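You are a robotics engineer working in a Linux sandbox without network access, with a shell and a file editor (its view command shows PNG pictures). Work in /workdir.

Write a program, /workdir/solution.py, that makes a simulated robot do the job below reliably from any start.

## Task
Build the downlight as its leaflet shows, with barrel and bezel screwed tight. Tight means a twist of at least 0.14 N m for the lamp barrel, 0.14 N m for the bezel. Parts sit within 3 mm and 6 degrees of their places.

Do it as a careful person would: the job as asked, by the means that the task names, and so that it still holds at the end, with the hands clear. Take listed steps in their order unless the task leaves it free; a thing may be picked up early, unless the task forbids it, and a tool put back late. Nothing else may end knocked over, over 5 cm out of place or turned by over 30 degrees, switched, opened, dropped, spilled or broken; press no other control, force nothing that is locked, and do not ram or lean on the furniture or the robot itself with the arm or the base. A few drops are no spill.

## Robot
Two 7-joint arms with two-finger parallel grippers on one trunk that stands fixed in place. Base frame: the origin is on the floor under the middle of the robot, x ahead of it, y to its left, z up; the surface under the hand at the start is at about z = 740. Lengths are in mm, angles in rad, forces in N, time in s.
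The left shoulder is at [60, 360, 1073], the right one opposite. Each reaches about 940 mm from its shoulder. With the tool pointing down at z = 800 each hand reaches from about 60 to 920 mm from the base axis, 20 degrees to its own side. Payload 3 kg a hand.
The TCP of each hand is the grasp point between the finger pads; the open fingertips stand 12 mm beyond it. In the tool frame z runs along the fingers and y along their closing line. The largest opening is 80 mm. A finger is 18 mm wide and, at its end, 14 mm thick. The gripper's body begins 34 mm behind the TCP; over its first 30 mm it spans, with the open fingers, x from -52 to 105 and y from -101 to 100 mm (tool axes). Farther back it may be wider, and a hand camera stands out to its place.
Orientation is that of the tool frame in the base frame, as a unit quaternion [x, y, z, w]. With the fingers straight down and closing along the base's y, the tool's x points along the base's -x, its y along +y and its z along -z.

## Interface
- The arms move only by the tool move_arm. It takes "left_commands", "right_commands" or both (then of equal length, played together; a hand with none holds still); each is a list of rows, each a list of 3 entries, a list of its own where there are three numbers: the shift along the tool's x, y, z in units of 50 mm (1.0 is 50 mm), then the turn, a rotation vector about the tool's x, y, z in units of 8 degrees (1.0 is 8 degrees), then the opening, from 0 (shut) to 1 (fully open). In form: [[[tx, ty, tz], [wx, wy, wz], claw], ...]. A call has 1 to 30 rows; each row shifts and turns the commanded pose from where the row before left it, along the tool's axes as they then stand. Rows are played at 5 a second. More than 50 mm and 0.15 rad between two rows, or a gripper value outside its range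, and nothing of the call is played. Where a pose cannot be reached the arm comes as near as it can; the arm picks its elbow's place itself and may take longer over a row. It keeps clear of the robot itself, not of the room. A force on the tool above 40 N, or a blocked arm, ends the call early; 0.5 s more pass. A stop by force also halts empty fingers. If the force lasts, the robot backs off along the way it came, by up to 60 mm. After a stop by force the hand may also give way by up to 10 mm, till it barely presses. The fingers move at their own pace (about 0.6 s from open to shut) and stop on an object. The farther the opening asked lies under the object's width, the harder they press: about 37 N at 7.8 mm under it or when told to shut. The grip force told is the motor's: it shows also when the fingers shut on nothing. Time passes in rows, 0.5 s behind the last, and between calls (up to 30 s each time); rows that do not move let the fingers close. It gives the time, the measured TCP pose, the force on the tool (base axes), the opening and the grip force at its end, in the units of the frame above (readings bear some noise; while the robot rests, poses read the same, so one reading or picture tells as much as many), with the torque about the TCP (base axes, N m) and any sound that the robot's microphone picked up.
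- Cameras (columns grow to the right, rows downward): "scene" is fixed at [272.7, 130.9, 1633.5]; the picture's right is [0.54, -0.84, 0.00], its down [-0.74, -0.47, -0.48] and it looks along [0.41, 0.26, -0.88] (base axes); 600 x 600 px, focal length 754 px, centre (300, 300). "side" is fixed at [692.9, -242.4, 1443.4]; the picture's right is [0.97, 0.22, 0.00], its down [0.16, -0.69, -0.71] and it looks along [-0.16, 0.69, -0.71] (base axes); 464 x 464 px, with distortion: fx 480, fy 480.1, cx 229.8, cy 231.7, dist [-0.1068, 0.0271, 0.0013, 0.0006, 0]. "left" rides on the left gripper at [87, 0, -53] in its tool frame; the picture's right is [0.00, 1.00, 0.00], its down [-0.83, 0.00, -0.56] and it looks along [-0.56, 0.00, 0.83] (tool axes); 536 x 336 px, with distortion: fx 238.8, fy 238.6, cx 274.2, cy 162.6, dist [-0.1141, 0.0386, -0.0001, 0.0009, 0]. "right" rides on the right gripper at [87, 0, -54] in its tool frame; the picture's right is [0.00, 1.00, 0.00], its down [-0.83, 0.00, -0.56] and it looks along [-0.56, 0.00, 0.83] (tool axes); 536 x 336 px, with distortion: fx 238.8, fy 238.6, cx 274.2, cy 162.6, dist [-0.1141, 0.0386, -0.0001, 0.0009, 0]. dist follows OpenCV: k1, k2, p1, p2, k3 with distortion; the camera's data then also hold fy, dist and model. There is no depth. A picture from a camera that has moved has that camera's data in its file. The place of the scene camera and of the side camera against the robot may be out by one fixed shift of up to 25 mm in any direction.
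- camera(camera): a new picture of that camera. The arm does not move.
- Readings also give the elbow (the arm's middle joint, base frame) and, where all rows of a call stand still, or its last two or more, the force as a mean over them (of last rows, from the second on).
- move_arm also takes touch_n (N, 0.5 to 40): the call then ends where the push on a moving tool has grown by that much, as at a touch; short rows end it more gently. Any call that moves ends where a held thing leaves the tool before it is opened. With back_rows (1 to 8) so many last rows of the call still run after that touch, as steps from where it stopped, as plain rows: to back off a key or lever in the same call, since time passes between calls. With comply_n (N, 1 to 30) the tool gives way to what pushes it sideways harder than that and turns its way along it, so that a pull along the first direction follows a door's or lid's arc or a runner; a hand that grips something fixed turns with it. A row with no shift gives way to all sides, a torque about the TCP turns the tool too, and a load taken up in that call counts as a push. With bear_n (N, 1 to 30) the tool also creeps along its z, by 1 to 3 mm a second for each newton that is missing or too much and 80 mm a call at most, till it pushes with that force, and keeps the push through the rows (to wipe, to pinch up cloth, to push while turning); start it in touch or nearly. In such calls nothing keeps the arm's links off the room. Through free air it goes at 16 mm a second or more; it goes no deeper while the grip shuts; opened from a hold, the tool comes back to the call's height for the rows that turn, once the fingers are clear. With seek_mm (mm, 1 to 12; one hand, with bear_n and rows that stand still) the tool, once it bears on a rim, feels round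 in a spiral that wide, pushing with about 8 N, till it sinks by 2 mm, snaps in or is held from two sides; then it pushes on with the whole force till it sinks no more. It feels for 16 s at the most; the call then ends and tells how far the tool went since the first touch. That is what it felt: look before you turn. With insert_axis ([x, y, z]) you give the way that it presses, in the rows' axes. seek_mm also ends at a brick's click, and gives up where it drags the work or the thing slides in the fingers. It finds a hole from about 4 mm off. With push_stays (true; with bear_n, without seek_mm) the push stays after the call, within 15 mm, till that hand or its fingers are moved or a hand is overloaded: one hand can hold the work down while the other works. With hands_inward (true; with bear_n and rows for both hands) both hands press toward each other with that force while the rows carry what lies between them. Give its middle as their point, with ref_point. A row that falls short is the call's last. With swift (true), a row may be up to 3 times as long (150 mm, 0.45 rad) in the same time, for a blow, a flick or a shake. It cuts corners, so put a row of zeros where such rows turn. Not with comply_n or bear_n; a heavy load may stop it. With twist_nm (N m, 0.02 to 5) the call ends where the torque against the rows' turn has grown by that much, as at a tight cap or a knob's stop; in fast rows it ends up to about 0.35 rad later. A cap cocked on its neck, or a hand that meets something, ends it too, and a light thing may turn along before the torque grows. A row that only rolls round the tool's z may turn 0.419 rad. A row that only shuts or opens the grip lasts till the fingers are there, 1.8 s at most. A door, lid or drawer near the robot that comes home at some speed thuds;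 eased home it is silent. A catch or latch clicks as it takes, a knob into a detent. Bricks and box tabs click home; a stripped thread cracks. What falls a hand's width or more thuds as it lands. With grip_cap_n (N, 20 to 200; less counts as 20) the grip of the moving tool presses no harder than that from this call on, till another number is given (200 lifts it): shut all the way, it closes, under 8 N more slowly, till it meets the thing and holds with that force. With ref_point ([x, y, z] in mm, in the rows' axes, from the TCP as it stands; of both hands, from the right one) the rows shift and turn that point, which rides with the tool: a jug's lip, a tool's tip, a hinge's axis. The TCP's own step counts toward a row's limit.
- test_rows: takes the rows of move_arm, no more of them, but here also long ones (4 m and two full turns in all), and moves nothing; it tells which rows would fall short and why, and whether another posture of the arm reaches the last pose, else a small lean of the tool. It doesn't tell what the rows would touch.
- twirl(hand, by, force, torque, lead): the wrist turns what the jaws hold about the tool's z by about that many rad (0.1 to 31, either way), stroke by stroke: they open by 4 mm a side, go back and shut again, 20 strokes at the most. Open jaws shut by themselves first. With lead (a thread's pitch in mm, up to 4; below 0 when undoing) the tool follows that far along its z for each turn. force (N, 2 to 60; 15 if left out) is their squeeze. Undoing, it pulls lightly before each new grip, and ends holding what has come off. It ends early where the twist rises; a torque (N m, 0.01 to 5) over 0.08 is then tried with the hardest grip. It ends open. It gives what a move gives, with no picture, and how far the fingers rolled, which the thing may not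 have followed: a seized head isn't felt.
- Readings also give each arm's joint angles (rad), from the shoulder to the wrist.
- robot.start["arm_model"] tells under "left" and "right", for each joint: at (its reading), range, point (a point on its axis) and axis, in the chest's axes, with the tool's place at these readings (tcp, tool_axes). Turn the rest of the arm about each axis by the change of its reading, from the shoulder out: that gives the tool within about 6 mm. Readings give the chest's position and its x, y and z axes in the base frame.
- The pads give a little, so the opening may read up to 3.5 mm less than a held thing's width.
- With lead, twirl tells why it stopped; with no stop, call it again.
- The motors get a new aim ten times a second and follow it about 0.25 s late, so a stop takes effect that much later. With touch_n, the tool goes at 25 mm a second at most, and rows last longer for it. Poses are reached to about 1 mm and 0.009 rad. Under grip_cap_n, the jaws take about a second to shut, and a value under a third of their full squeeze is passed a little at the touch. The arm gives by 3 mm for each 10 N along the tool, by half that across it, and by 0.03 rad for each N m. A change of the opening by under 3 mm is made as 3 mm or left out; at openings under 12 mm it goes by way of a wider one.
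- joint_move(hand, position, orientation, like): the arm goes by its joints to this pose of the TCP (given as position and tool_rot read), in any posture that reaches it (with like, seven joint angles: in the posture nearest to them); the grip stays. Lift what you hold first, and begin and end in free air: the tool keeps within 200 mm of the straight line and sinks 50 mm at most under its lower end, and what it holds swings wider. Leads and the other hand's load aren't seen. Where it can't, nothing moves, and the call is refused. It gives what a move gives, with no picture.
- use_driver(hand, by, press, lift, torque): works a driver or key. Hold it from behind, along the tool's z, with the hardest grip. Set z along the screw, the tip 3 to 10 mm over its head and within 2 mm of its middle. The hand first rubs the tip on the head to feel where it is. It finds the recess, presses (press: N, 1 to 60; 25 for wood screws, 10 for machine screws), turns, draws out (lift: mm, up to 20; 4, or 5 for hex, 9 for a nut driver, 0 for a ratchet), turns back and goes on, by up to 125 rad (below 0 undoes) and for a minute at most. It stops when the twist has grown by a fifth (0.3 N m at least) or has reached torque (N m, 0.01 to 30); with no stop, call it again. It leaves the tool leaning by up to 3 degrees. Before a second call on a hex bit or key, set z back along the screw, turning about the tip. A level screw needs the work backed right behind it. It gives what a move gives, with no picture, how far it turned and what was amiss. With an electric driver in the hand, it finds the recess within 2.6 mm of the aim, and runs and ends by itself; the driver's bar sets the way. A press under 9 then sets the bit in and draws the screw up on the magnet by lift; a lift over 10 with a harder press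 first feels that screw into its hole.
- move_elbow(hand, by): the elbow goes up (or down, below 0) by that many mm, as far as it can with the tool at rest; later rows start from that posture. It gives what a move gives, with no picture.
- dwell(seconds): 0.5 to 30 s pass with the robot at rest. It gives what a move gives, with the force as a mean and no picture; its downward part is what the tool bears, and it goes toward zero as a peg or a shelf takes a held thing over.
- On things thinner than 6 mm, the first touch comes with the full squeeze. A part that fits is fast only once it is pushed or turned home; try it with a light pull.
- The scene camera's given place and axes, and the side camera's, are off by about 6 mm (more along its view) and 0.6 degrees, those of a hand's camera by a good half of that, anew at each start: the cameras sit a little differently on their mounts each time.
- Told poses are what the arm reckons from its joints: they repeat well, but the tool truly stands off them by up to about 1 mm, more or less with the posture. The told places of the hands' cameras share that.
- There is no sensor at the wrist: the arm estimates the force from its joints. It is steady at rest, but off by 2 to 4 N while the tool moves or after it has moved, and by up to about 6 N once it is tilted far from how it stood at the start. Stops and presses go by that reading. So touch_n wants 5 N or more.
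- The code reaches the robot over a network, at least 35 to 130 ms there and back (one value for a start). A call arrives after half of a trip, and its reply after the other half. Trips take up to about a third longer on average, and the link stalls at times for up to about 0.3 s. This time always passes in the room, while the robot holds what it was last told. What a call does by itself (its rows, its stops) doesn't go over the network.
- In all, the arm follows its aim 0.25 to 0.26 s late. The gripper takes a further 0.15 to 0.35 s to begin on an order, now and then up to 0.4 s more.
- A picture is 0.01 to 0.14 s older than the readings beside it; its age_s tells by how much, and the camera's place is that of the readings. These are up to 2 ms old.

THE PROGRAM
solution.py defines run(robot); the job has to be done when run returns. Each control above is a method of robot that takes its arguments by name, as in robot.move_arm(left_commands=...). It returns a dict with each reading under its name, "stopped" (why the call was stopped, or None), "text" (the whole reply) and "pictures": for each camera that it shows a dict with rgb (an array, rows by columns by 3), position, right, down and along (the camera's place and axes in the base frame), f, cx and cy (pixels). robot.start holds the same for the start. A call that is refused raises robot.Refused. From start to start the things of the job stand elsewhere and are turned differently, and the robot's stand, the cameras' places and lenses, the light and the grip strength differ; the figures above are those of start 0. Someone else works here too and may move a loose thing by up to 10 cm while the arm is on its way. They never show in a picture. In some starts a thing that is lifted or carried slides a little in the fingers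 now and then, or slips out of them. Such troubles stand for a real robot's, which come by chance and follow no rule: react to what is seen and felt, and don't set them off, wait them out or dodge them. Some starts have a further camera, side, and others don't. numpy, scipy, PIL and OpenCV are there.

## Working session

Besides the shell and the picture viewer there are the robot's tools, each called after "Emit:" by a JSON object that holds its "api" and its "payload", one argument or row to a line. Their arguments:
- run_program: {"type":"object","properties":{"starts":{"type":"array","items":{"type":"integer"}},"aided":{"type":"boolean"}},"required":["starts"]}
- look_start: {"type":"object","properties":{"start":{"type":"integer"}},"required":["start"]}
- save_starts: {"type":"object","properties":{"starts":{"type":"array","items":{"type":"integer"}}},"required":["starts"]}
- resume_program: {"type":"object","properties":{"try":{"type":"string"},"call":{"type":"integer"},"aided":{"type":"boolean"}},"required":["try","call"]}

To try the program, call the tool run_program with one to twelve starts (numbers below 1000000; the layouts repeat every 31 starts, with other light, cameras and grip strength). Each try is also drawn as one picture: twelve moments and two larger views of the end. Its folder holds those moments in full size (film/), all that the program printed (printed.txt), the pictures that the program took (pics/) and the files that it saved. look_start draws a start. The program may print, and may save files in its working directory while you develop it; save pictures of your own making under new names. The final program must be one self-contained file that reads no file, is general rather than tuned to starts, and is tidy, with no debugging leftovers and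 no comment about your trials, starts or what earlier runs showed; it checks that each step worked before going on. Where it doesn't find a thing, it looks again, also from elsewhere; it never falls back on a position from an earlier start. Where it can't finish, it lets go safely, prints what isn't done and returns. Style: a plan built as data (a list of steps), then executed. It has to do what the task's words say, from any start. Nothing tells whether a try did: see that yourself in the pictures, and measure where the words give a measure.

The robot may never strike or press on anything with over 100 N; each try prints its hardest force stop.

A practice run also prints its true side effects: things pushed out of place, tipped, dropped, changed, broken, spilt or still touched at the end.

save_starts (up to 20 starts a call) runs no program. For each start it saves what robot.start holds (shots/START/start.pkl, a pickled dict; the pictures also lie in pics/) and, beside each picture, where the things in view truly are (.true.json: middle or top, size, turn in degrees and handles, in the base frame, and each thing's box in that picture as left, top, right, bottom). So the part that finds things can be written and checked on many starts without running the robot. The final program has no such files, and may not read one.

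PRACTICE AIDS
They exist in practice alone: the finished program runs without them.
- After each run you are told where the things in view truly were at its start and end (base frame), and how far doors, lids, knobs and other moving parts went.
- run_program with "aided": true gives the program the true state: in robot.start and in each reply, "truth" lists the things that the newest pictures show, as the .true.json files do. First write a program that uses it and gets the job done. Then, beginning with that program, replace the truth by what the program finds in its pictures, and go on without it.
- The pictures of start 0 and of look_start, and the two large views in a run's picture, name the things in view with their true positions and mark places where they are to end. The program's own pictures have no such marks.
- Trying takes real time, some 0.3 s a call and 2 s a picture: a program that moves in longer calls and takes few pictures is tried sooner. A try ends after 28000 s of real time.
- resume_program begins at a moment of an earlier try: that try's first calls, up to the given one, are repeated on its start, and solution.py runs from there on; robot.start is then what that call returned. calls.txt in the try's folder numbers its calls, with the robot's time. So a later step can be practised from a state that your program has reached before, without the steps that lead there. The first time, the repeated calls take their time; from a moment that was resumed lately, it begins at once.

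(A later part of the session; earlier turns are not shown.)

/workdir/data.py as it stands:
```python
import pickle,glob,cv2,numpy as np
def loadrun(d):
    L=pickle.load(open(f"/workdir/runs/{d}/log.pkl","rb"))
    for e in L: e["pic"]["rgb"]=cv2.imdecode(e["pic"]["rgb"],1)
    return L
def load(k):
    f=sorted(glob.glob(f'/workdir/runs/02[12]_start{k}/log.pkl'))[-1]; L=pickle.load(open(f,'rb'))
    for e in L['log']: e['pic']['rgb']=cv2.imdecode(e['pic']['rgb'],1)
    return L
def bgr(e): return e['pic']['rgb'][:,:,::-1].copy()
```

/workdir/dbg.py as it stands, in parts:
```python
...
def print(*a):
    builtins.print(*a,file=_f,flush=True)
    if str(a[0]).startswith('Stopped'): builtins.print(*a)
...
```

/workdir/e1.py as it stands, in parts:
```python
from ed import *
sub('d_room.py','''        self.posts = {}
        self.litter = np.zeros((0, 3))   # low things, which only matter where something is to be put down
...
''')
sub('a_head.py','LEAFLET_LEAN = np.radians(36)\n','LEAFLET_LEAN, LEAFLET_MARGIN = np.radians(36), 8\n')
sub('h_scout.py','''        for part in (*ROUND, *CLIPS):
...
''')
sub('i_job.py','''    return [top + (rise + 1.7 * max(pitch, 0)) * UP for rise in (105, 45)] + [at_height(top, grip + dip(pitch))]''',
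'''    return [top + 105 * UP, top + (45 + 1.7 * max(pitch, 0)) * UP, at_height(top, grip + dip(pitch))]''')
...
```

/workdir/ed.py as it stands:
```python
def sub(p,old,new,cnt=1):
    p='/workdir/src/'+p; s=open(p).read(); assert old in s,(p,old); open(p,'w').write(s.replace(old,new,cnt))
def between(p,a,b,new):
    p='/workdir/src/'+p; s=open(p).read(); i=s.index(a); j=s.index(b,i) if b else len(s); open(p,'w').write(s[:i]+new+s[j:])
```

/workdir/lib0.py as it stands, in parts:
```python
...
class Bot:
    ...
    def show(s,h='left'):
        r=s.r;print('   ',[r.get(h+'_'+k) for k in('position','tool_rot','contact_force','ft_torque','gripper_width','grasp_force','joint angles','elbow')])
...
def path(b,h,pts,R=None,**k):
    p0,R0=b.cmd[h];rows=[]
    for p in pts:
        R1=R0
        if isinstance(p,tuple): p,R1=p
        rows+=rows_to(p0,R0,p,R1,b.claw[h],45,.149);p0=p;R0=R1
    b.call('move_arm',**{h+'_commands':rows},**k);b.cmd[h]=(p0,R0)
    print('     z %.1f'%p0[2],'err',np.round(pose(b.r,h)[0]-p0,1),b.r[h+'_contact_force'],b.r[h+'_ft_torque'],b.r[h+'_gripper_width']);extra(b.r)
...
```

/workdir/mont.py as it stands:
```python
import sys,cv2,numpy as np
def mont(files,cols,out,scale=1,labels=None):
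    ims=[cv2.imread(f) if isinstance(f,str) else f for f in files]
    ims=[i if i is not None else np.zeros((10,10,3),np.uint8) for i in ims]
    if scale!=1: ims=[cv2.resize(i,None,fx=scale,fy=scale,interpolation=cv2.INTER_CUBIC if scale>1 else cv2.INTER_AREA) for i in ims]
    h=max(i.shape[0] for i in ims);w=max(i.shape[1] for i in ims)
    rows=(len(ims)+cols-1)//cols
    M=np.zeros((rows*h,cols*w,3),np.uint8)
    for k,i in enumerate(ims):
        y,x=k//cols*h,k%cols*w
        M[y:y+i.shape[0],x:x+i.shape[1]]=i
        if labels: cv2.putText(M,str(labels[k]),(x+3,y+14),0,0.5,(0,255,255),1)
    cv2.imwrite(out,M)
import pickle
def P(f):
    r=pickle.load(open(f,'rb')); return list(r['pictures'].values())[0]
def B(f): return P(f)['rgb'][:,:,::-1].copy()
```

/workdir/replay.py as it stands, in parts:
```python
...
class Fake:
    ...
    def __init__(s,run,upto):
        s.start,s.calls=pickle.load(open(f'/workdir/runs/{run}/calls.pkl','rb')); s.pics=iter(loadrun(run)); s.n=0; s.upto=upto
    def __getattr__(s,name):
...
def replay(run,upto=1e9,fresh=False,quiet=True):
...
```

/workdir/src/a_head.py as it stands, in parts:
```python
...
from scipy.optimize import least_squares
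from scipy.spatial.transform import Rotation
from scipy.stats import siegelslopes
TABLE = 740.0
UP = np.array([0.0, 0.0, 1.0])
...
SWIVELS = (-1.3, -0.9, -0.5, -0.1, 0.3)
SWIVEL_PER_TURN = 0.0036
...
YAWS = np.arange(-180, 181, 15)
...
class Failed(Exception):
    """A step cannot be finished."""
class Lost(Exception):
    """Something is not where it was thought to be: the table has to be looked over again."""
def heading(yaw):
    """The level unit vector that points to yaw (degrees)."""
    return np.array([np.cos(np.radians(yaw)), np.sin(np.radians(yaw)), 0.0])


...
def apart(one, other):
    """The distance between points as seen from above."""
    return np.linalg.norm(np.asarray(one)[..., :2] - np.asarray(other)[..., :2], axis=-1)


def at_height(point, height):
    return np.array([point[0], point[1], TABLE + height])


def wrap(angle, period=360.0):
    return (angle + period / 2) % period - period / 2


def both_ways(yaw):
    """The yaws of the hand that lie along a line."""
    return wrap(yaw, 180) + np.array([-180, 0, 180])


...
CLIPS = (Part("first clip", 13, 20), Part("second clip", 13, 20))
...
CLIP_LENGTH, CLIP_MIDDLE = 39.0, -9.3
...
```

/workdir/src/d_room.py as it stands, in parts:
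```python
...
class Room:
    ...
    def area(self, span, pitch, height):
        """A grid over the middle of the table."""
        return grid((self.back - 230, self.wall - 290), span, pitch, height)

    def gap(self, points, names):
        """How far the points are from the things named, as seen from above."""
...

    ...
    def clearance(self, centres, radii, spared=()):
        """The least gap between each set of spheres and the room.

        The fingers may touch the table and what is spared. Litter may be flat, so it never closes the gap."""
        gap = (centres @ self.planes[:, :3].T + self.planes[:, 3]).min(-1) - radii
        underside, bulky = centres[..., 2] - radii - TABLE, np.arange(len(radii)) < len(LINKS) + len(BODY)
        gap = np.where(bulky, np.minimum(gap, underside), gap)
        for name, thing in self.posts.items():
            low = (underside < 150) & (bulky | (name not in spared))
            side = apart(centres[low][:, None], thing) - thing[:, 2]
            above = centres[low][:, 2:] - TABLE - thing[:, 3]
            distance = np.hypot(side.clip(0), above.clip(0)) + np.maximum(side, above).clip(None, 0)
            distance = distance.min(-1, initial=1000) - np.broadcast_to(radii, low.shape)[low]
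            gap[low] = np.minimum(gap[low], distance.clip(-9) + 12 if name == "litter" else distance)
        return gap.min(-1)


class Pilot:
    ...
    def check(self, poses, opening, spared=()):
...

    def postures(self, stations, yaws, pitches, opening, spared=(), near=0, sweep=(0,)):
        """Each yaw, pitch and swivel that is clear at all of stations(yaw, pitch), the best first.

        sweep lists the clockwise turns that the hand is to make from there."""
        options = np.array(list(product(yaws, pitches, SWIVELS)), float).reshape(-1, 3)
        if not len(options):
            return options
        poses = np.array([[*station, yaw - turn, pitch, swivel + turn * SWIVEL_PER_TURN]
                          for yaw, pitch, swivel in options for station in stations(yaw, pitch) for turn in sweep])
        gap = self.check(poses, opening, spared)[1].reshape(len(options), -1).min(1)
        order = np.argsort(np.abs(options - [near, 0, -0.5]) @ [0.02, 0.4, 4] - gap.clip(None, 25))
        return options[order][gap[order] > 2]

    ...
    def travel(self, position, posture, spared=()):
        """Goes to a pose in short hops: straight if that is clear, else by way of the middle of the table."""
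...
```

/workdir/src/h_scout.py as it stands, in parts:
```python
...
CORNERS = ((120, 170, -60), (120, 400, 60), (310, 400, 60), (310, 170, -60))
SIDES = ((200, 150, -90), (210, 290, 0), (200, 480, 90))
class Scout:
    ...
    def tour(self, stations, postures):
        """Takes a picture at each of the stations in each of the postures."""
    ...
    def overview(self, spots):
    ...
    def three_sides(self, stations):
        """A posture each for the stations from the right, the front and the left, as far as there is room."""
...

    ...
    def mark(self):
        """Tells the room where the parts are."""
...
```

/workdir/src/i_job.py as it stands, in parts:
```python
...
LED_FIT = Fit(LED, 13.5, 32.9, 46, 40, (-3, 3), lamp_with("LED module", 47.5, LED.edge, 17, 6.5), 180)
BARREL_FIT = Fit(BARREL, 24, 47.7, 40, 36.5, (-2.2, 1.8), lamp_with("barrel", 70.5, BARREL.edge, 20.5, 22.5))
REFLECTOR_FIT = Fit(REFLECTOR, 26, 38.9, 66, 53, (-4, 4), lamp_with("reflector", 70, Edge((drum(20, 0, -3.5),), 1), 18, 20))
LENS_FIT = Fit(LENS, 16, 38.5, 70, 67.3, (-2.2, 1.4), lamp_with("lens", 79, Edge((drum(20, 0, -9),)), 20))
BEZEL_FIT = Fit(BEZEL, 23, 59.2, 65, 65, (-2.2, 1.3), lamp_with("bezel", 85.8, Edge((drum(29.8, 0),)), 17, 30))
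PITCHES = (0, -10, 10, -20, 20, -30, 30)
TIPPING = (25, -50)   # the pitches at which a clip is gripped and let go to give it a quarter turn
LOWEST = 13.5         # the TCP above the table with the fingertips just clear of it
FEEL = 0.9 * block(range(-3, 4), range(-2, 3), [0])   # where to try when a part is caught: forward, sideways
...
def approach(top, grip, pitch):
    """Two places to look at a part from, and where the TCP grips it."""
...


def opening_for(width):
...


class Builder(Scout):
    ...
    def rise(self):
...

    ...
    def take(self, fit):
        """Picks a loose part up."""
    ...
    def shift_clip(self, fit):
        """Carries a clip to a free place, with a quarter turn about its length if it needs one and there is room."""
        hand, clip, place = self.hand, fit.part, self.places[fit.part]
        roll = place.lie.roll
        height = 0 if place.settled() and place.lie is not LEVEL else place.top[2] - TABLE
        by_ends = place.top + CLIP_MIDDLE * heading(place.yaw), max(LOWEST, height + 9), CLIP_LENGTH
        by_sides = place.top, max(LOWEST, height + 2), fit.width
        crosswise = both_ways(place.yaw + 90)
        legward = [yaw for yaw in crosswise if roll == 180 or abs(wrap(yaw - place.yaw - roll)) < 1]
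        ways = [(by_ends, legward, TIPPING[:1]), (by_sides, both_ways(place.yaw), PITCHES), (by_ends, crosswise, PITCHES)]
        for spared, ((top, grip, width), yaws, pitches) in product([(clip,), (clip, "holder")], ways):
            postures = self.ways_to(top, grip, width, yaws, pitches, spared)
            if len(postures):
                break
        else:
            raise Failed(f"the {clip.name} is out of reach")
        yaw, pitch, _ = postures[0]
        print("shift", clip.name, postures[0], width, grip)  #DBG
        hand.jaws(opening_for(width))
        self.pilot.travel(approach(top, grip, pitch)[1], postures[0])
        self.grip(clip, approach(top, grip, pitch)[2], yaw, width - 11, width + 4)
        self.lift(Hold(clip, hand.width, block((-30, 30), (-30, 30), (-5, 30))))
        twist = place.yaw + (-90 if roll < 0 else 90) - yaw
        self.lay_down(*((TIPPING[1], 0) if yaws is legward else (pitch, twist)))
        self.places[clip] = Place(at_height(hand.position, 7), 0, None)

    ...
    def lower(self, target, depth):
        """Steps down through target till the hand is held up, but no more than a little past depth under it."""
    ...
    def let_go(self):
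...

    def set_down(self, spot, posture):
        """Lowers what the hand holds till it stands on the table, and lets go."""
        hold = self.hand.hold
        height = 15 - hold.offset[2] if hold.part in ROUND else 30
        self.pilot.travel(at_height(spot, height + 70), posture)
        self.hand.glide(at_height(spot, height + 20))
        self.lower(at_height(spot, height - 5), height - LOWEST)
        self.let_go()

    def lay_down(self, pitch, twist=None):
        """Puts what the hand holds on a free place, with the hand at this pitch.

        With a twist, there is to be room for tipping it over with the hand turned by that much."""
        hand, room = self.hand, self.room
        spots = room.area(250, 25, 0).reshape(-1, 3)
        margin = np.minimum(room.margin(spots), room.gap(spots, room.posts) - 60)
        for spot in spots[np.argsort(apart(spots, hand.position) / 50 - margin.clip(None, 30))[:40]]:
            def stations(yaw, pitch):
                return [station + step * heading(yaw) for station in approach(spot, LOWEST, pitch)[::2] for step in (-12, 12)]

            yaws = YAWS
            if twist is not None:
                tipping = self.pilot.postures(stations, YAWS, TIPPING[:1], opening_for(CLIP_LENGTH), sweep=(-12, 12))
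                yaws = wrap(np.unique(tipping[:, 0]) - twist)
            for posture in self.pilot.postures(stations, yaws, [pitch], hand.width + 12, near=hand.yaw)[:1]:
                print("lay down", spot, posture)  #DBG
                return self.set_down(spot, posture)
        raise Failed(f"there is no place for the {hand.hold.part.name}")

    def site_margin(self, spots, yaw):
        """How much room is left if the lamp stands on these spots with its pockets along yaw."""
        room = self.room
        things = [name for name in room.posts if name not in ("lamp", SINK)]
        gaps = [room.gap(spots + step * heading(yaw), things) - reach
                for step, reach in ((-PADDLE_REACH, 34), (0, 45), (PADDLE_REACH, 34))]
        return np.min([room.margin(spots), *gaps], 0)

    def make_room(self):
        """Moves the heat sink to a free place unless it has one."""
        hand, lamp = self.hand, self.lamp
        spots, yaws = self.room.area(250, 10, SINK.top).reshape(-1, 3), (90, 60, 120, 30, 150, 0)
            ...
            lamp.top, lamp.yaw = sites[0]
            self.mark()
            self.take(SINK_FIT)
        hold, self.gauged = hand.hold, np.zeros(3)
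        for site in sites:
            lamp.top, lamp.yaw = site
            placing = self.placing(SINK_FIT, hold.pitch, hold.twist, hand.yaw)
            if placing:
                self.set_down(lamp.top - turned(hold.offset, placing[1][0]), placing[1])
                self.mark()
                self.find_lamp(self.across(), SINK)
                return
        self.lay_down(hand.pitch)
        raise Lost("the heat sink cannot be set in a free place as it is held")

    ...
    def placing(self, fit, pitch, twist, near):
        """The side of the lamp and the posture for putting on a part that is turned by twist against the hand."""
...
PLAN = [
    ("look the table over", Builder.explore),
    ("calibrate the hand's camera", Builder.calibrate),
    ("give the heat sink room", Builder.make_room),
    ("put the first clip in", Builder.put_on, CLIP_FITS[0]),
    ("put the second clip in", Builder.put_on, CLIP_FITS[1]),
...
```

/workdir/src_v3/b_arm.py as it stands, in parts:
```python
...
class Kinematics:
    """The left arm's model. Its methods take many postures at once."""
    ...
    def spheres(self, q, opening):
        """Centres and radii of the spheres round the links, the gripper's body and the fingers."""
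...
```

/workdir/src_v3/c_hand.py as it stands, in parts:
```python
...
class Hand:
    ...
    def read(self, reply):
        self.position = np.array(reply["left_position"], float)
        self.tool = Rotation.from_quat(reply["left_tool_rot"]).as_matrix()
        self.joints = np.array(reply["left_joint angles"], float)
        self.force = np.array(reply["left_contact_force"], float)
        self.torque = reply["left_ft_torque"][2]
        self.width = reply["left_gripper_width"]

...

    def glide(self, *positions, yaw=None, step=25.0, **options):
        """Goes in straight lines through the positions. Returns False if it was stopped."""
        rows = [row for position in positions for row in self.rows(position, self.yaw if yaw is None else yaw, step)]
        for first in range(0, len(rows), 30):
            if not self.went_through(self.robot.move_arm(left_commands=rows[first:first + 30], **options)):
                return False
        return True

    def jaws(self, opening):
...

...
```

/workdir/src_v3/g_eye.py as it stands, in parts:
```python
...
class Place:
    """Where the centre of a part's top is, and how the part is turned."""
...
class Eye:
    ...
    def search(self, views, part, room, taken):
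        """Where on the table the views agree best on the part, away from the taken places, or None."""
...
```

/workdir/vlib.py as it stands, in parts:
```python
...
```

```bash
cd /workdir && cat > e2.py <<'E'
from ed import *
between('d_room.py','''            low = (underside < 150)''','''        return gap.min(-1)''','''            low = (underside < 150) & (bulky | (name not in spared))
            if len(thing) and low.any():
                points, ranks = centres[low], np.arange(1, 6)[:len(thing)]
                nearest = thing[KDTree(thing[:, :2]).query(points[:, :2], ranks)[1]]
                side, above = apart(points[:, None], nearest) - nearest[..., 2], points[:, 2:] - TABLE - nearest[..., 3]
                distance = np.hypot(side.clip(0), above.clip(0)) + np.maximum(side, above).clip(None, 0)
                distance = distance.min(-1) - np.broadcast_to(radii, low.shape)[low]
                gap[low] = np.minimum(gap[low], distance.clip(-9) + 12 if name == "litter" else distance)
''')
sub('a_head.py','from scipy.spatial.transform','from scipy.spatial import KDTree\nfrom scipy.spatial.transform')
E
python3 e2.py; for r in 14 16 19 20 21 23; do ./sm2.sh 031_start$r | cut -c1-700 ; done
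```

```text
#### 031_start14
room 544.0 739.875 328.0
mount heat sink [-1.33 2.68 -5.55 0.53 0.68 0.12] [-0.58 -0.47 -0.1 ] 6 [0.3 0.27 0.29 1.01 0.3 0.25]
site [-8.0, 14.0, -5.0, 13.0, 5.0, -0.0] (array([509.88, 354. , 780. ]), 60) 20.0

take first clip [77. 0. -0.5] put {0.0,0.0:-0.4}
take second clip [75. 0. -0.5] put {0.0,0.0:0.6}
take LED module [15. 0. -0.5] put {0.0,0.0:6.8}{-0.9,0.0:6.7}{0.9,0.0:5.9}{0.0,-0.9:6.1}{0.0,0.9:6.7}{-0.9,-0.9:6.0}{-0.9,0.9:6.1}{0.9,-0.9:7.0}{0.9,0.9:6.0}{-1.8,0.0:6.0}{1.8,0.0:0.6}
take barrel [75. 0. -0.5] put {0.0,0.0:3.4}{-0.9,0.0:4.1}{0.9,0.0:4.1}{0.0,-0.9:4.1}{0.0,0.9:3.0}{-0.9,-0.9:4.2}{-0.9,0.9:3.1}{0.9,-0.9:-0.3}
screw [60. 0. -0.5] 68.8 68.3 67.8 67.3 66.7 66.3 66.4 66.2 65.8 65.7 65.5 65.2 64.8 64.9 T25:0.246/39 
take reflector [75. 0. -0.5] put {0.0,0.0:-0.4}
take lens [-75. 0. -0.5] put {0.0,0.0:0.1}
take bezel [-60. 30. -0.5] put <s4.2 0.55>{0.0,0.0:-0.6}
screw [60. 0. -0.5] 84.2 83.6 83.0 82.4 82.0 81.7 81.6 81.3 81.1 80.8 80.5 80.3 80.0 80.0 80.1 T25:0.191/41 
#### 031_start16
 travel gap 10.5 0.0 [ 602. 300. 1047. 0. -34. -0.5]
room 644.0 740.4 332.0
mount heat sink [-0.62 -0.26 -0.42 -0.28 0.7 -0.72] [ 0.99 -0.34 -0.82] 6 [0.16 0.18 0.06 0.37 0.32 0.16]
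site [-6.0, 1.0, 10.0, -8.0, -10.0, -25.0] (array([600.4, 354. , 780. ]), 120) 20.0

take heat sink [ 0. 0. -0.5] shift first clip [ 7. 0. -0.5] 39.0 29.0
lay down [410.4 479. 740. ] [15. 0. -0.5]
 lies [409.07 483.41 748. ] [2.65 3.6 2.71 2.41 3.23] (105, Lie(height=7.7, tilt=16, roll=0))

take first clip [-75. 0. -0.5] put {0.0,0.0:10.5}{-0.9,0.0:10.3}{0.9,0.0:1.2}shift second clip [ 8. 0. -0.5] 39.0 29.0
lay down [410.4 479. 740. ] [ 0. 0. -0.5]
 lies [410.09 473.65 748.25] [2.76 3.6 2.5 2.57 3.25] (-90, Lie(height=7.7, tilt=16, roll=0))

take second clip [-90. 0. -0.5] put {0.0,0.0:1.5}
#### 031_start19
room 540.0 770.0802702702704 332.0
mount heat sink [2.5 3.23 2.4 0.66 0.14 0.49] [ 0.07 -1.17 -0.6 ] 6 [0.07 0.09 0.1 0.15 0.29 0.16]
site [28.0, 28.0, 8.0, 17.0, -14.0, -9.0] (array([500.08, 190. , 780. ]), 90) 20.0

take heat sink [ 0. 0. -0.5] shift first clip [-1. 0. -0.5] 39.0 29.0
lay down [590.08 275. 740. ] [75. 0. -0.5]
 lies [585. 276.26 748.05] [2.82 3.58 2.61 2.67 3.17] (168, Lie(height=7.7, tilt=16, roll=0))

take first clip [-12. -10. -0.5] put {0.0,0.0:0.4}shift second clip [ 1. 0. -0.5] 39.0 29.0
lay down [590.08 300. 740. ] [-105. 0. -0.5]
 lies [585.11 303.56 747.72] [2.8 3.63 2.57 2.64 3.18] (165, Lie(height=7.7, tilt=16, roll=0))

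take second clip [-15. -10. -0.5] put {0.0,0.0:10.1}{-0.9,0.0:10.1}{0.9,0.0:1.3}
take LED module [ 0. 0. -0.5] put {0.0,0.0:-0.3}
take barrel [ 0. 0. -0.5] put {0.0,0.0:0.4}
screw [60. 0. -0.5] 69.8 69.2 68.8 68.4 67.8 67.3 66.8 66.4 66.4 66.1 65.8 66.0 T25:0.255/38 
take reflector [-60. -10. -0.5] put {0.0,0.0:-0.9}
#### 031_start20
room 592.0 787.7941176470589 380.0
mount heat sink [ 1.24 3.02 5.22 0.15 -0.39 0.11] [-0.4 0.82 -0.13] 6 [0.21 0.12 0.24 0.09 0.14 0.35]
site [-1.0, 13.0, -9.0, 16.0, 4.0, 16.0] (array([537.79, 252. , 780. ]), 90) 20.0

take first clip [-90. 0. -0.5] put {0.0,0.0:-0.2}
take second clip [89. 0. -0.5] put {0.0,0.0:-0.5}
#### 031_start21
 travel gap 11.7 0.0 [ 602. 300. 1047. 0. -34. -0.5]
room 544.0 777.983870967742 380.0
mount heat sink [-2.46 1.04 8.55 -0.31 -0.49 0.36] [ 0.8 -0.01 -0.72] 6 [0.27 0.25 0.49 0.33 0.42 0.48]
site [25.0, 25.0, 1.0, 18.0, -19.0, -8.0] (array([487.98, 314. , 780. ]), 90) 20.0

take first clip [-82. 0. -0.5]  STOP move_arm stopped in row 5 (left hand): the held thing left the tool; the commanded pose is now the measured one time_s: 79.4 left_position: [694.1, 205.5, 880.7] le
LOST the first clip slips out of the fingers
 lies [685.64 171.53 754.63] [2.19 2.11 2.76 3.08 2.02] (-75, Lie(height=10.5, tilt=0, roll=-90))
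shift first clip [-75. 0. -0.5] 14.2 16.63116609840199
lay down [497.98 179. 740. ] [45. 0. -0.5]
 lies [495.56 178.44 751.11] [2.36 2.58 3.13 3.49 2.45] (42, Lie(height=10.5, tilt=0, roll=-90))
shift first clip [-48. 25. -0.5] 39.0 13.5
lay down [497.98 179. 740. ] [-45. -50. -0.5]
 lies [506.52 188.75 748.39] [2.64 3.39 2.51 2.66 3.16] (60, Lie(height=7.7, tilt=16, roll=0))

take first clip [60. 0. -0.5] put  STOP move_arm stopped in row 1 (left hand): the force on the tool changed by as much as was asked; the commanded pose now lies on the row's line, as far along as the too
{0.0,0.0:18.8}{-0.9,0.0:17.7}{0.9,0.0:17.7}{-1.8,0.0:17.4}{1.8,0.0:16.9}{0.0,-0.9:17.3}{0.0,0.9:18.1}{-0.9,-0.9:16.6}{-0.9,0.9:16.4}{0.9,-0.9:16.3}{0.9,0.9:16.2}{-2.7,0.0:17.2}{2.7,0.0:8.1}{-1.8,-0.9:15.6}{-1.8,0.9:16.8}{1.8,-0.9:7.8}{1.8,0.9:7.6}{-2.7,-0.9:15.9}{-2.7,0.9:15.6}{2.7,-0.9:7.6}{2.7,0.9:7.7}lay down [497.98 179. 740. ] [45. 15.85 -0.5 ]
LOST the first clip does not go on as it is held
 lies [498.47 179.55 748.53] [2.69 3.42 2.59 2.7 3.18] (45, Lie(height=7.7, tilt=16, roll=0))

take first clip [45. 0. -0.5] put {0.0,0.0:11.9}{-0.9,0.0:2.9}
take second clip [-83. 0. -0.5] put {0.0,0.0:9.8}{-0.9,0.0:9.9}{0.9,0.0:9.6}{-1.8,0.0:-4.1}{1.8,0.0:10.0}{0.0,-0.9:9.6}{0.0,0.9:18.1}{-0.9,-0.9:10.0}{-0.9,0.9:-5.5}{0.9,-0.9:9.6}{0.9,0.9:9.9}{-2.7,0.0:-5.9}{2.7,0.0:9.6}{-1.8,-0.9:18.1}{-1.8,0.9:-5.5}{1.8,-0.9:9.8}{1.8,0.9:9.6}{-2.7,-0.9:-5.1}{-2.7,0.9:-5.6}{2.7,-0.9:11.4}{2.7,0.9:11.9}lay down [472.98 179. 740. ] [45. 0. -0.5]
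LOST the second clip does not go on as it is held
 lies [476.31 180.36 748.39] [2.73 3.55 2.63 2.7 3.09] (-135, Lie(height=7.7, tilt=16, roll=0))

take second clip [45. 0. -0.5] put {0.0,0.0:11.1}{-0.9,0.0:10.6}{0.9,0.0:10.4}{-1.8,0.0:10.5}{1.8,0.0:0.6}
take LED module [75. 0. -0.5] put {0.0,0.0:-0.3}
take barrel [ 0. 0. -0.5] LOST the barrel slips out of the fingers

take barrel [ 0. 0. -0.5] put {0.0,0.0:0.0}
screw [60. 0. -0.5] 69.5 69.1 68.5 68.3 67.7 67.3 66.5 66.4 66.2 65.9 65.6 65.7 T25:0.192/39 
take reflector [ 0. -10. -0.5] put {0.0,0.0:-1.0}
take lens [-75. 0. -0.5] put {0.0,0.0:-0.4}
take bezel [-45. 0. -0.5] put {0.0,0.0:-1.2}
screw [60. 0. -0.5] 84.7 84.3 83.9 83.4 82.7 82.4 81.9 81.6 81.2 81.3 80.8 80.8 80.8 T25:0.255/40 
#### 031_start23
room 592.0 872.0 428.0
mount heat sink [-0.21 1.04 2.99 0.07 -0.13 -0.13] [ 0.9 -0.47 -0.7 ] 6 [0.26 0.42 0.21 0.13 0.52 0.16]
site [-10.0, -11.0, 2.0, 12.0, 21.0, 19.0] (array([632., 252., 780.]), 90) 20.0

take first clip [-125. 0. -0.5] put {0.0,0.0:-0.5}
take second clip [55. 0. -0.5]  STOP joint_move stopped (left hand): the held thing left the tool; the commanded pose is now the measured one time_s: 138.4 left_position: [700.2, 371.0, 880.5] left_too
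LOST the second clip slips out of the fingers
 lies [844.55 473.75 748.36] [2.84 3.6 2.78 2.53 3.12] (-51, Lie(height=7.7, tilt=16, roll=0))
Stopped: the second clip is out of reach. Not done: put the second clip in; set the LED module on its pins; set the barrel on; screw the barrel tight; put the reflector i
```

```bash
cd /workdir && cat > slips.py <<'E'
# what became of each part that slipped out
from data import *; import sys,re,os
TN={'heat sink':'heat sink','LED module':'led module','barrel':'lamp barrel','reflector':'reflector','lens':'frosted lens','bezel':'bezel','first clip':'spring clip','second clip':'spring clip'}
for run in sorted(os.listdir('runs')):
    f=f'runs/{run}/out.txt'
    if run<sys.argv[1] or not os.path.exists(f) or not os.path.exists(f'runs/{run}/log.pkl'): continue
    txt=open(f).read()
    if 'slips out' not in txt: continue
    L=pickle.load(open(f"runs/{run}/log.pkl","rb"))
    for m in re.finditer(r'LOST the (.*) slips out',txt):
        k=int(re.findall(r'pic (\d+) call',txt[:m.start()])[-1]); g=lambda es:sorted({(*map(int,t['centre']),t['tilt']) for e in es for t in e['truth'] or [] if t['name']==TN[m[1]]})
        print(run,m[1],g(L[k:k+1]),'->',g(L[k+1:k+5]))
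E
python3 slips.py 026
```

```text
026_start3 heat sink [(501, 361, 763, 0)] -> [(509, 362, 763, 0)]
027_start11 barrel [(488, 291, 757, 0)] -> [(488, 291, 757, 0)]
027_start4 bezel [(424, 392, 751, 0)] -> [(424, 383, 750, 0)]
027_start7 lens [(774, 253, 746, 0)] -> [(763, 236, 746, 0)]
029_start3 second clip [(507, 377, 762, 4), (679, 194, 747, 90)] -> [(507, 377, 762, 4), (601, 185, 749, 180)]
029_start3 second clip [(507, 377, 762, 4), (670, 193, 744, 16)] -> [(507, 377, 762, 4), (645, 169, 749, 180)]
029_start3 second clip [(507, 377, 762, 4), (677, 195, 744, 16)] -> [(507, 377, 762, 4), (680, 179, 744, 16)]
030_start17 barrel [(684, 380, 757, 0)] -> [(743, 454, 757, 180)]
031_start21 first clip [(683, 292, 754, 0), (693, 216, 754, 0)] -> [(678, 179, 750, 89), (684, 292, 754, 0)]
031_start21 barrel [(596, 386, 757, 0)] -> [(597, 386, 757, 0)]
031_start23 second clip [(707, 238, 762, 4), (743, 426, 754, 0)] -> [(707, 238, 762, 4), (839, 481, 744, 16)]
```

```bash
cd /workdir && cat > e3.py <<'E'
from ed import *
sub('c_hand.py','''    def glide(self, *positions, yaw=None, step=25.0, **options):
        """Goes in straight lines through the positions. Returns False if it was stopped."""
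''','''    def glide(self, *positions, yaw=None, pitch=None, step=25.0, **options):
        """Goes in straight lines through the positions. Returns False if it was stopped."""
        self.pitch = self.pitch if pitch is None else pitch
''')
between('d_room.py','''    def postures(self''','''        gap = self.check(poses, opening''','''    def postures(self, stations, yaws, pitches, opening, spared=(), near=0, sweep=(0,), swing=()):
        """Each yaw, pitch and swivel that is clear at all of stations(yaw, pitch), the best first.

        sweep lists the clockwise turns that the hand is to make from there, swing the pitches that it is to take."""
        options = np.array(list(product(yaws, pitches, SWIVELS)), float).reshape(-1, 3)
        if not len(options):
            return options
        poses = np.array([[*station, yaw - turn, pitch, swivel + turn * SWIVEL_PER_TURN]
                          for yaw, first, swivel in options for pitch in (first, *swing)
                          for station in stations(yaw, pitch) for turn in sweep])
''')
between('i_job.py','''    def set_down(self''','''    def site_margin''','''    def set_down(self, spot, posture):
        """Lowers what the hand holds till it stands on the table."""
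        hold = self.hand.hold
        height = 30 if hold.part in CLIPS else 15 - hold.offset[2]
        self.pilot.travel(at_height(spot, height + 70), posture)
        self.hand.glide(at_height(spot, height + 20))
        self.lower(at_height(spot, height - 5), height - LOWEST)

    def free_place(self, pitch, twist=None, swing=()):
        """A free place for what the hand holds, and a posture of this pitch for putting it there.

        With a twist, there is to be room for tipping it over with the hand turned by that much."""
        hand, room = self.hand, self.room
        spots = room.area(250, 25, 0).reshape(-1, 3)
        margin = np.minimum(room.margin(spots), room.gap(spots, room.posts) - 60)
        for spot in spots[np.argsort(apart(spots, hand.position) / 50 - margin.clip(None, 30))[:40]]:
            def stations(yaw, pitch):
                return [station + step * heading(yaw) for station in approach(spot, LOWEST + 2, pitch)[::2] for step in (-12, 12)]

            yaws = YAWS
            if twist is not None:
                tipping = self.pilot.postures(stations, YAWS, TIPPING[:1], opening_for(CLIP_LENGTH), sweep=(-12, 12))
                yaws = wrap(np.unique(tipping[:, 0]) - twist)
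            for posture in self.pilot.postures(stations, yaws, [pitch], hand.width + 12, near=hand.yaw, swing=swing)[:1]:
                print("lay down", spot, posture)  #DBG
                return spot, posture
        raise Failed(f"there is no place for the {hand.hold.part.name}")

    def lay_down(self, pitch, twist=None):
        self.set_down(*self.free_place(pitch, twist))
        self.let_go()

    def roll_over(self, quarters):
        """Stands the held round part on a free place and turns it by quarters, taking a new grip for each."""
        hand, hold = self.hand, self.hand.hold
        part = hold.part
        self.set_down(*self.free_place(hand.pitch, swing=ROLLING))
        for quarter in range(quarters, 0, -1):
            hand.hold = None
            hand.jaws(hold.width + 10)
            low = LOWEST + 3
            hand.glide(at_height(hand.aim, max(low, (part.top / 2, part.radius)[quarter % 2])), pitch=ROLLING[0])
            hand.jaws(0)
            print("   regrip", hand.position, hand.width)  #DBG
            if hand.width < hold.width - 3:
                raise Lost(f"the {part.name} has toppled")
            hand.hold = hold
            hand.glide(at_height(hand.aim, 55))
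            hand.glide(hand.aim, pitch=ROLLING[1])
            self.lower(at_height(hand.aim, part.radius + 9), part.radius + 14 - low)
        self.let_go()

''')
sub('i_job.py','''placing[1][0]), placing[1])
                self.mark()''','''placing[1][0]), placing[1])
                self.let_go()
                self.mark()''')
sub('i_job.py','''LOWEST = 13.5 ''','''ROLLING = (28, -56)   # the same for a round part
LOWEST = 13.5 ''')
sub('i_job.py','''        ways = [(by_ends, legward, TIPPING[:1]), (by_sides, both_ways(place.yaw), PITCHES), (by_ends, crosswise, PITCHES)]
''','''        askew = by_ends[0], by_sides[1], CLIP_LENGTH - 4
        ways = [(by_ends, legward, TIPPING[:1]), (by_sides, both_ways(place.yaw), PITCHES), (by_ends, crosswise, PITCHES),
                (askew, [yaw for yaw in YAWS if abs(wrap(yaw - place.yaw, 180)) < 55], PITCHES)]
''')
sub('i_job.py','''yaw, width - 11, width + 4)''','''yaw, 5, width + 6)''')
E
python3 e3.py && cat > exp_flip.py <<'E'


def _views(b, top):
    def stations(yaw, _):
        return [top + 75 * UP + 25 * heading(yaw)]
    return b.tour(stations, b.three_sides(stations)) + b.tour(lambda y, p: [top + 105 * UP, top + 45 * UP], b.pilot.postures(lambda y, p: [top + 45 * UP], YAWS, [0], 80)[:1])


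def _flip(b):
    QU = _QU[int(b.hand.robot.start["time_s"] * 0)]
    for fit in (BARREL_FIT, REFLECTOR_FIT, BEZEL_FIT, LED_FIT, LENS_FIT):
        print("FLIP", fit.part.name)
        try:
            b.take(fit)
            b.roll_over(2)
        except (Lost, Failed) as e:
            print("LOST", e)
        spot = at_height(b.hand.position, fit.part.top)
        b.rise()
        b.hand.glide(b.hand.aim, pitch=0)
        b.places[fit.part] = Place(spot)
        b.mark()
        print("VIEWS", fit.part.name)
        _views(b, spot)
    print("OVERVIEW")
    b.overview(CORNERS + SIDES)
    raise Failed("experiment over")


_QU = [2]
PLAN[2:] = [("flip", _flip)]
E
./build.sh exp_flip.py dbg.py
```

```text
1547 solution.py
```

Emit:
{"api": "run_program", "payload": {
  "starts": [20,13],
  "aided": true
}}

```text
start 20: the program ran to its end; ended at 486 s after 397 calls; force stops 0; side effects: pressed on wall right with the arm or base; picture: runs/032_start20/film.png
truly, at the start (base frame, mm): heat sink middle [661.0, 257.0, 763.0], turned -145.0 degrees; led module middle [710.0, 423.0, 744.0], turned -78.0 degrees; spring clip middle [608.0, 353.0, 754.0], turned -90.0 degrees; spring clip middle [609.0, 429.0, 754.0], turned 90.0 degrees; reflector middle [516.0, 517.0, 750.0], turned 71.0 degrees; frosted lens middle [472.0, 447.0, 746.0], turned -130.0 degrees; lamp barrel middle [440.0, 222.0, 757.0], turned 68.0 degrees; bezel middle [663.0, 139.0, 750.0], turned -140.0 degrees; blue plug middle [438.0, 28.0, 746.0], turned 90.0 degrees; red plug middle [490.0, 28.0, 746.0], turned 90.0 degrees; green plug middle [542.0, 28.0, 746.0], turned 90.0 degrees; yellow plug middle [594.0, 28.0, 746.0], turned 90.0 degrees; clip holder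 middle [608.0, 391.0, 748.0], turned -90.0 degrees
truly, at the end (base frame, mm): heat sink middle [661.0, 257.0, 763.0], turned -145.0 degrees; led module middle [481.0, 377.0, 744.0], turned -73.0 degrees; spring clip middle [608.0, 353.0, 754.0], turned -90.0 degrees; spring clip middle [609.0, 429.0, 754.0], turned 90.0 degrees; reflector middle [516.0, 517.0, 750.0], turned 71.0 degrees; frosted lens middle [481.0, 451.0, 746.0], turned 8.0 degrees; lamp barrel middle [486.0, 226.0, 757.0], turned 98.0 degrees; bezel middle [439.0, 328.0, 750.0], turned -163.0 degrees; yellow plug middle [594.0, 28.0, 746.0], turned 90.0 degrees; green plug middle [542.0, 28.0, 746.0], turned 90.0 degrees; red plug middle [490.0, 28.0, 746.0], turned 90.0 degrees; blue plug middle [438.0, 28.0, 746.0], turned 90.0 degrees; clip holder middle [608.0, 391.0, 748.0], turned -90.0 degrees; downlight leaflet middle [881.0, 362.0, 873.0], turned -88.0 degrees; brown mailer left inner wall middle [543.0, -527.0, 741.0], turned to 0.0 degrees (shut 90.0, open 0.0); brown mailer left wall top middle [543.0, -564.0, 741.0], turned to 0.0 degrees (shut 90.0, open 0.0)
truly, parts that move: brown mailer left inner wall turns from 90 (shut) to 0 (open) degrees: 0 at the start, 0 to 0 on the way, 0 at the end; socket lid turns from 0 (shut) to 115 (open) degrees: -0 at the start, -0 to -0 on the way, -0 at the end; brown mailer left wall top turns from 90 (shut) to 0 (open) degrees: 0 at the start, 0 to 0 on the way, 0 at the end
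Stopped: experiment over. Not done: flip.

start 13: the program ran to its end; ended at 457 s after 398 calls; force stops 0; side effects: none; picture: runs/032_start13/film.png
truly, at the start (base frame, mm): heat sink middle [668.0, 124.0, 763.0], turned -10.0 degrees; led module middle [555.0, 152.0, 744.0], turned 72.0 degrees; spring clip middle [683.0, 380.0, 754.0], turned -117.0 degrees; spring clip middle [718.0, 448.0, 754.0], turned 63.0 degrees; reflector middle [547.0, 221.0, 750.0], turned 72.0 degrees; frosted lens middle [587.0, 43.0, 746.0], turned -17.0 degrees; lamp barrel middle [689.0, 269.0, 757.0], turned -148.0 degrees; bezel middle [508.0, 314.0, 750.0], turned 3.0 degrees; red plug middle [540.0, -22.0, 746.0], turned 90.0 degrees; blue plug middle [488.0, -22.0, 746.0], turned 90.0 degrees; green plug middle [592.0, -22.0, 746.0], turned 90.0 degrees; yellow plug middle [644.0, -22.0, 746.0], turned 90.0 degrees; clip holder middle [700.0, 414.0, 748.0], turned -117.0 degrees
truly, at the end (base frame, mm): 
Stopped: experiment over. Not done: flip.
```

```bash
cd /workdir && cat > t46.py <<'E'
from data import *; import sys,re
TN={'LED module':'led module','barrel':'lamp barrel','reflector':'reflector','lens':'frosted lens','bezel':'bezel'}
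for run in sys.argv[1:]:
    L=pickle.load(open(f"runs/{run}/log.pkl","rb")); txt=open(f'runs/{run}/out.txt').read()
    for blk in txt.split('FLIP ')[1:]:
        name=blk.split('\n')[0]; ks=[int(k) for k in re.findall(r'pic (\d+) call',blk.split('VIEWS')[1].split('OVERVIEW')[0])]
        print(run,name,ks,{(*t['centre'],t['tilt']) for k in ks for t in L[k]['truth'] if t['name']==TN[name]},[l[:90] for l in blk.split('\n') if re.search('LOST|regrip|lay down|STOP|travel',l)])
E
python3 t46.py 032_start20 032_start13
```

```text
032_start20 barrel [15, 16, 17, 18, 19] {(486.0, 226.0, 757.0, 180)} ['lay down [482.85 227.   740.  ] [-15.    0.   -0.5]', '   regrip [482.7 226.9 756.6] 48.0', '   regrip [483.5 226.1 763.5] 47.5']
032_start20 reflector [22, 23, 24, 25] {(516.0, 517.0, 750.0, 0)} ['LOST the reflector is not where it was', '   travel gap 13.7 -0.5 [531.97 498.15 835.   -50.   -15.    -0.5 ]', '   travel gap 14.6 None [533.58 499.62 835.   -45.   -15.    -0.5 ]']
032_start20 bezel [29, 30, 31, 32, 33] {(439.0, 328.0, 750.0, 0)} ['lay down [457.85 327.   740.  ] [-45.    0.   -0.5]', '      STOP move_arm stopped in row 4 (left hand): the arm was blocked; the commanded pose ', '   regrip [462.5 299.8 769.1] 0.0', 'LOST the bezel has toppled']
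032_start20 LED module [37, 38, 39, 40, 41] {(481.0, 377.0, 744.0, 180)} ['lay down [482.85 377.   740.  ] [30.   0.  -0.9]', '   regrip [483.1 376.8 757.2] 32.6', '   regrip [483.3 378.2 757.9] 32.9']
032_start20 lens [45, 46, 47, 48, 49] {(481.0, 451.0, 746.0, 180)} ['lay down [457.85 452.   740.  ] [ 0.   0.  -0.5]', '   regrip [457.6 451.6 757.3] 38.2', '   regrip [457.7 451.2 760.9] 38.4']
032_start13 barrel [15, 16, 17, 18, 19] {(657.0, 254.0, 757.0, 180)} ['lay down [658.85 254.   740.  ] [60.   0.  -0.5]', '   regrip [658.4 254.  756.4] 47.6', '   regrip [658.5 254.  763.7] 47.1']
032_start13 reflector [23, 24, 25, 26, 27] set() ['lay down [583.85 379.   740.  ] [-30.    0.   -0.5]', '      STOP move_arm stopped in row 4 (left hand): the arm was blocked (forearm on somethin', '   regrip [584.2 358.7 757.2] 37.7', '      STOP move_arm stopped in row 11 (left hand): the arm was blocked (forearm on somethi', '   regrip [581.4 335.8 762.4] 37.4', '      STOP move_arm stopped in row 1 (left hand): the force on the tool changed by as much']
032_start13 bezel [31, 32, 33, 34, 35] set() ['lay down [508.85 254.   740.  ] [-15.    0.   -0.5]', '   regrip [509.1 254.4 756.5] 59.0', '   regrip [509.7 253.  769.8] 0.0', 'LOST the bezel has toppled']
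032_start13 LED module [39, 40, 41, 42, 43] set() ['lay down [533.85 154.   740.  ] [ 0.   0.  -0.5]', '   regrip [534.2 154.  756.6] 32.8', '   regrip [533.8 153.2 756.9] 32.8']
032_start13 lens [46, 47, 48, 49, 50] set() ['      STOP move_arm stopped in row 2 (left hand): the force on the tool changed by as much', 'LOST something is in the way to the lens']
```

View /workdir/runs/032_start13/film.png

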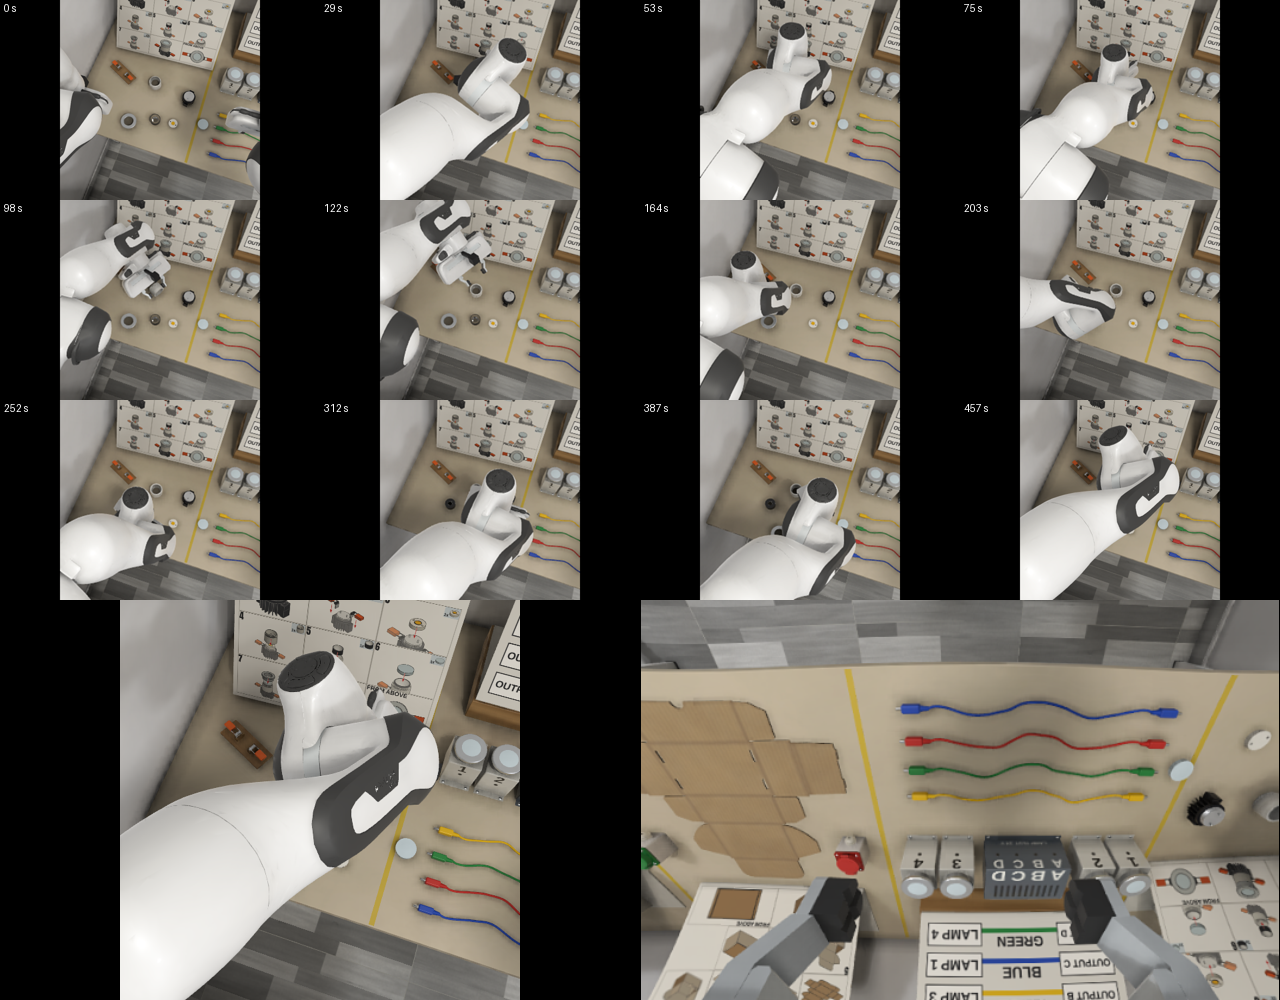

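```bash
cd /workdir && cat > t47.py <<'E'
from replay import *
for run in ('032_start20','032_start13'):
    st,C=pickle.load(open(f'runs/{run}/calls.pkl','rb')); cams=[i for i,c in enumerate(C) if c[0]=='camera']
    N=replay(run,upto=cams[5]+1,fresh=True); b=N['b']; room=b.room
    for i,c in enumerate(C):
        if 'blocked' in str(c[2].get('stopped')):
            for j in (i-1,i):
                q=np.array(C[j][2]['left_joint angles']); ce,r=b.pilot.arm.spheres(q[None],60); g=room.wall-ce[0,:,1]-r
                print(run,j,q,g.min().round(),g.argmin(),room.wall)
E
python3 t47.py
```

```text
end call 20 joint_move
032_start20 182 [ 0.39  0.36 -0.2   2.66  0.49  0.15 -1.07] 168.0 5 592.0
032_start20 183 [-0.86  0.68  0.98  2.71  0.83 -0.39 -1.75] -14.0 5 592.0
end call 20 joint_move
032_start13 151 [ 0.35  0.56 -0.33  2.25  0.44  0.39 -0.87] 66.0 39 544.0
032_start13 152 [-0.46  0.65  0.56  2.3   1.1  -0.14 -1.71] -4.0 5 544.0
032_start13 172 [ 0.48  1.05 -0.44  1.45 -0.01  1.6  -0.47] 111.0 35 544.0
032_start13 173 [-0.45  0.63  0.56  2.38  0.76 -0.19 -1.38] -1.0 5 544.0
```

```bash
cd /workdir && cat > t48.py <<'E'
from vlib import *
import re,os
for run in sorted(os.listdir('runs')):
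    if not re.match(sys.argv[1],run) or not os.path.exists(f'runs/{run}/calls.pkl'): continue
    st,C=pickle.load(open(f'runs/{run}/calls.pkl','rb')); arm=Kinematics(st)
    m=re.search(r'room (\S+)',open(f'runs/{run}/out.txt').read())
    wall=float(m[1]); C=[c for c in C if 'left_joint angles' in c[2]]
    Q=np.array([c[2]['left_joint angles'] for c in C]); ce,r=arm.spheres(Q,60); g=(wall-ce[...,1]-r).min(1)
    drift=np.zeros(len(C)); base=Q[0,2]
    for i,c in enumerate(C):
        if c[0]=='joint_move': base=Q[i,2]
        drift[i]=Q[i,2]-base
    k=3+g[3:].argmin(); d=np.abs(drift).argmax()
    print(run,'wall gap',g[k].round(),C[k][0],drift[k].round(2),'max drift',drift[d].round(2),'gap there',g[d].round(),Q[d],'min q6',Q[:,5].min())
E
python3 t48.py '0(27|30|31)'
```

```text
030_start13 wall gap 32.0 move_arm 0.01 max drift 0.49 gap there 147.0 [ 0.38  0.56 -0.03  1.83  0.02  0.76 -0.71] min q6 0.239
030_start14 wall gap 24.0 joint_move 0.0 max drift 0.52 gap there 63.0 [-0.01  0.17  0.03  2.53 -0.01  0.44 -1.02] min q6 0.04
030_start15 wall gap 25.0 move_arm 0.01 max drift 0.51 gap there 144.0 [ 0.54  0.34 -0.06  2.78  0.68  0.03 -0.15] min q6 0.031
030_start16 wall gap 50.0 joint_move 0.0 max drift 0.52 gap there 53.0 [-0.12  0.36 -0.08  2.73  0.52  0.06 -2.29] min q6 0.047
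030_start17 wall gap 31.0 joint_move 0.0 max drift 0.3 gap there 47.0 [ 0.25  0.44 -0.23  2.54  0.53  0.19 -0.47] min q6 0.194
030_start18 wall gap 73.0 joint_move 0.0 max drift -0.08 gap there 85.0 [ 0.57  0.18 -0.56  2.25  0.13  0.75 -0.08] min q6 0.552
030_start19 wall gap 74.0 joint_move 0.0 max drift -0.04 gap there 83.0 [ 0.85 -0.04 -0.48  2.48 -0.02  0.69  0.38] min q6 0.433
030_start9 wall gap 29.0 move_arm 0.15 max drift 0.56 gap there 121.0 [ 0.05  0.27  0.03  2.5  -0.01  0.37 -0.96] min q6 0.093
031_start14 wall gap 25.0 joint_move 0.0 max drift 0.52 gap there 63.0 [-0.01  0.16  0.03  2.55  0.01  0.43 -1.03] min q6 0.035
031_start21 wall gap 26.0 move_arm 0.17 max drift 0.49 gap there 73.0 [ 0.08  0.11  0.01  2.62  0.01  0.41 -0.96] min q6 0.093
031_start23 wall gap 18.0 move_arm -0.03 max drift 0.1 gap there 136.0 [ 0.35  0.78 -0.35  1.83  0.44  0.6  -2.45] min q6 0.604
```

```bash
cd /workdir && grep -A12 "FLIP reflector" runs/032_start20/out.txt | cut -c1-200; cat > show.py <<'E'
# montage of pictures of a run: show.py run k k k
from data import *; import sys
from mont import mont
L=loadrun(sys.argv[1]); ims=[]
for k in sys.argv[2:]:
    im=bgr(L[int(k)]); cv2.putText(im,k,(5,25),0,.8,(0,0,255),2); ims.append(im)
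while len(ims)%3: ims.append(ims[0]*0)
cv2.imwrite('pics/show.png',np.vstack([np.hstack(ims[i:i+3]) for i in range(0,len(ims),3)]))
E
python3 show.py 032_start20 20 21 18 19 40 41
```

```text
FLIP reflector
take reflector [90.   0.  -0.5]
     pic 20 call 126 ('sink', 661, 257, 763, -145, 0)
     sight reflector 0.71 (0.9, array([516.47, 517.66, 760.  ]))
   seen [ 0.35 -0.02  0.  ]
     pic 21 call 128 ('sink', 661, 257, 763, -145, 0)
     sight reflector 0.31 None
LOST the reflector is not where it was
VIEWS reflector
   travel gap 13.7 -0.5 [531.97 498.15 835.   -50.   -15.    -0.5 ]
     pic 22 call 139 ('sink', 661, 257, 763, -145, 0)
   travel gap 14.6 None [533.58 499.62 835.   -45.   -15.    -0.5 ]
     pic 23 call 141 ('sink', 661, 257, 763, -145, 0)
```

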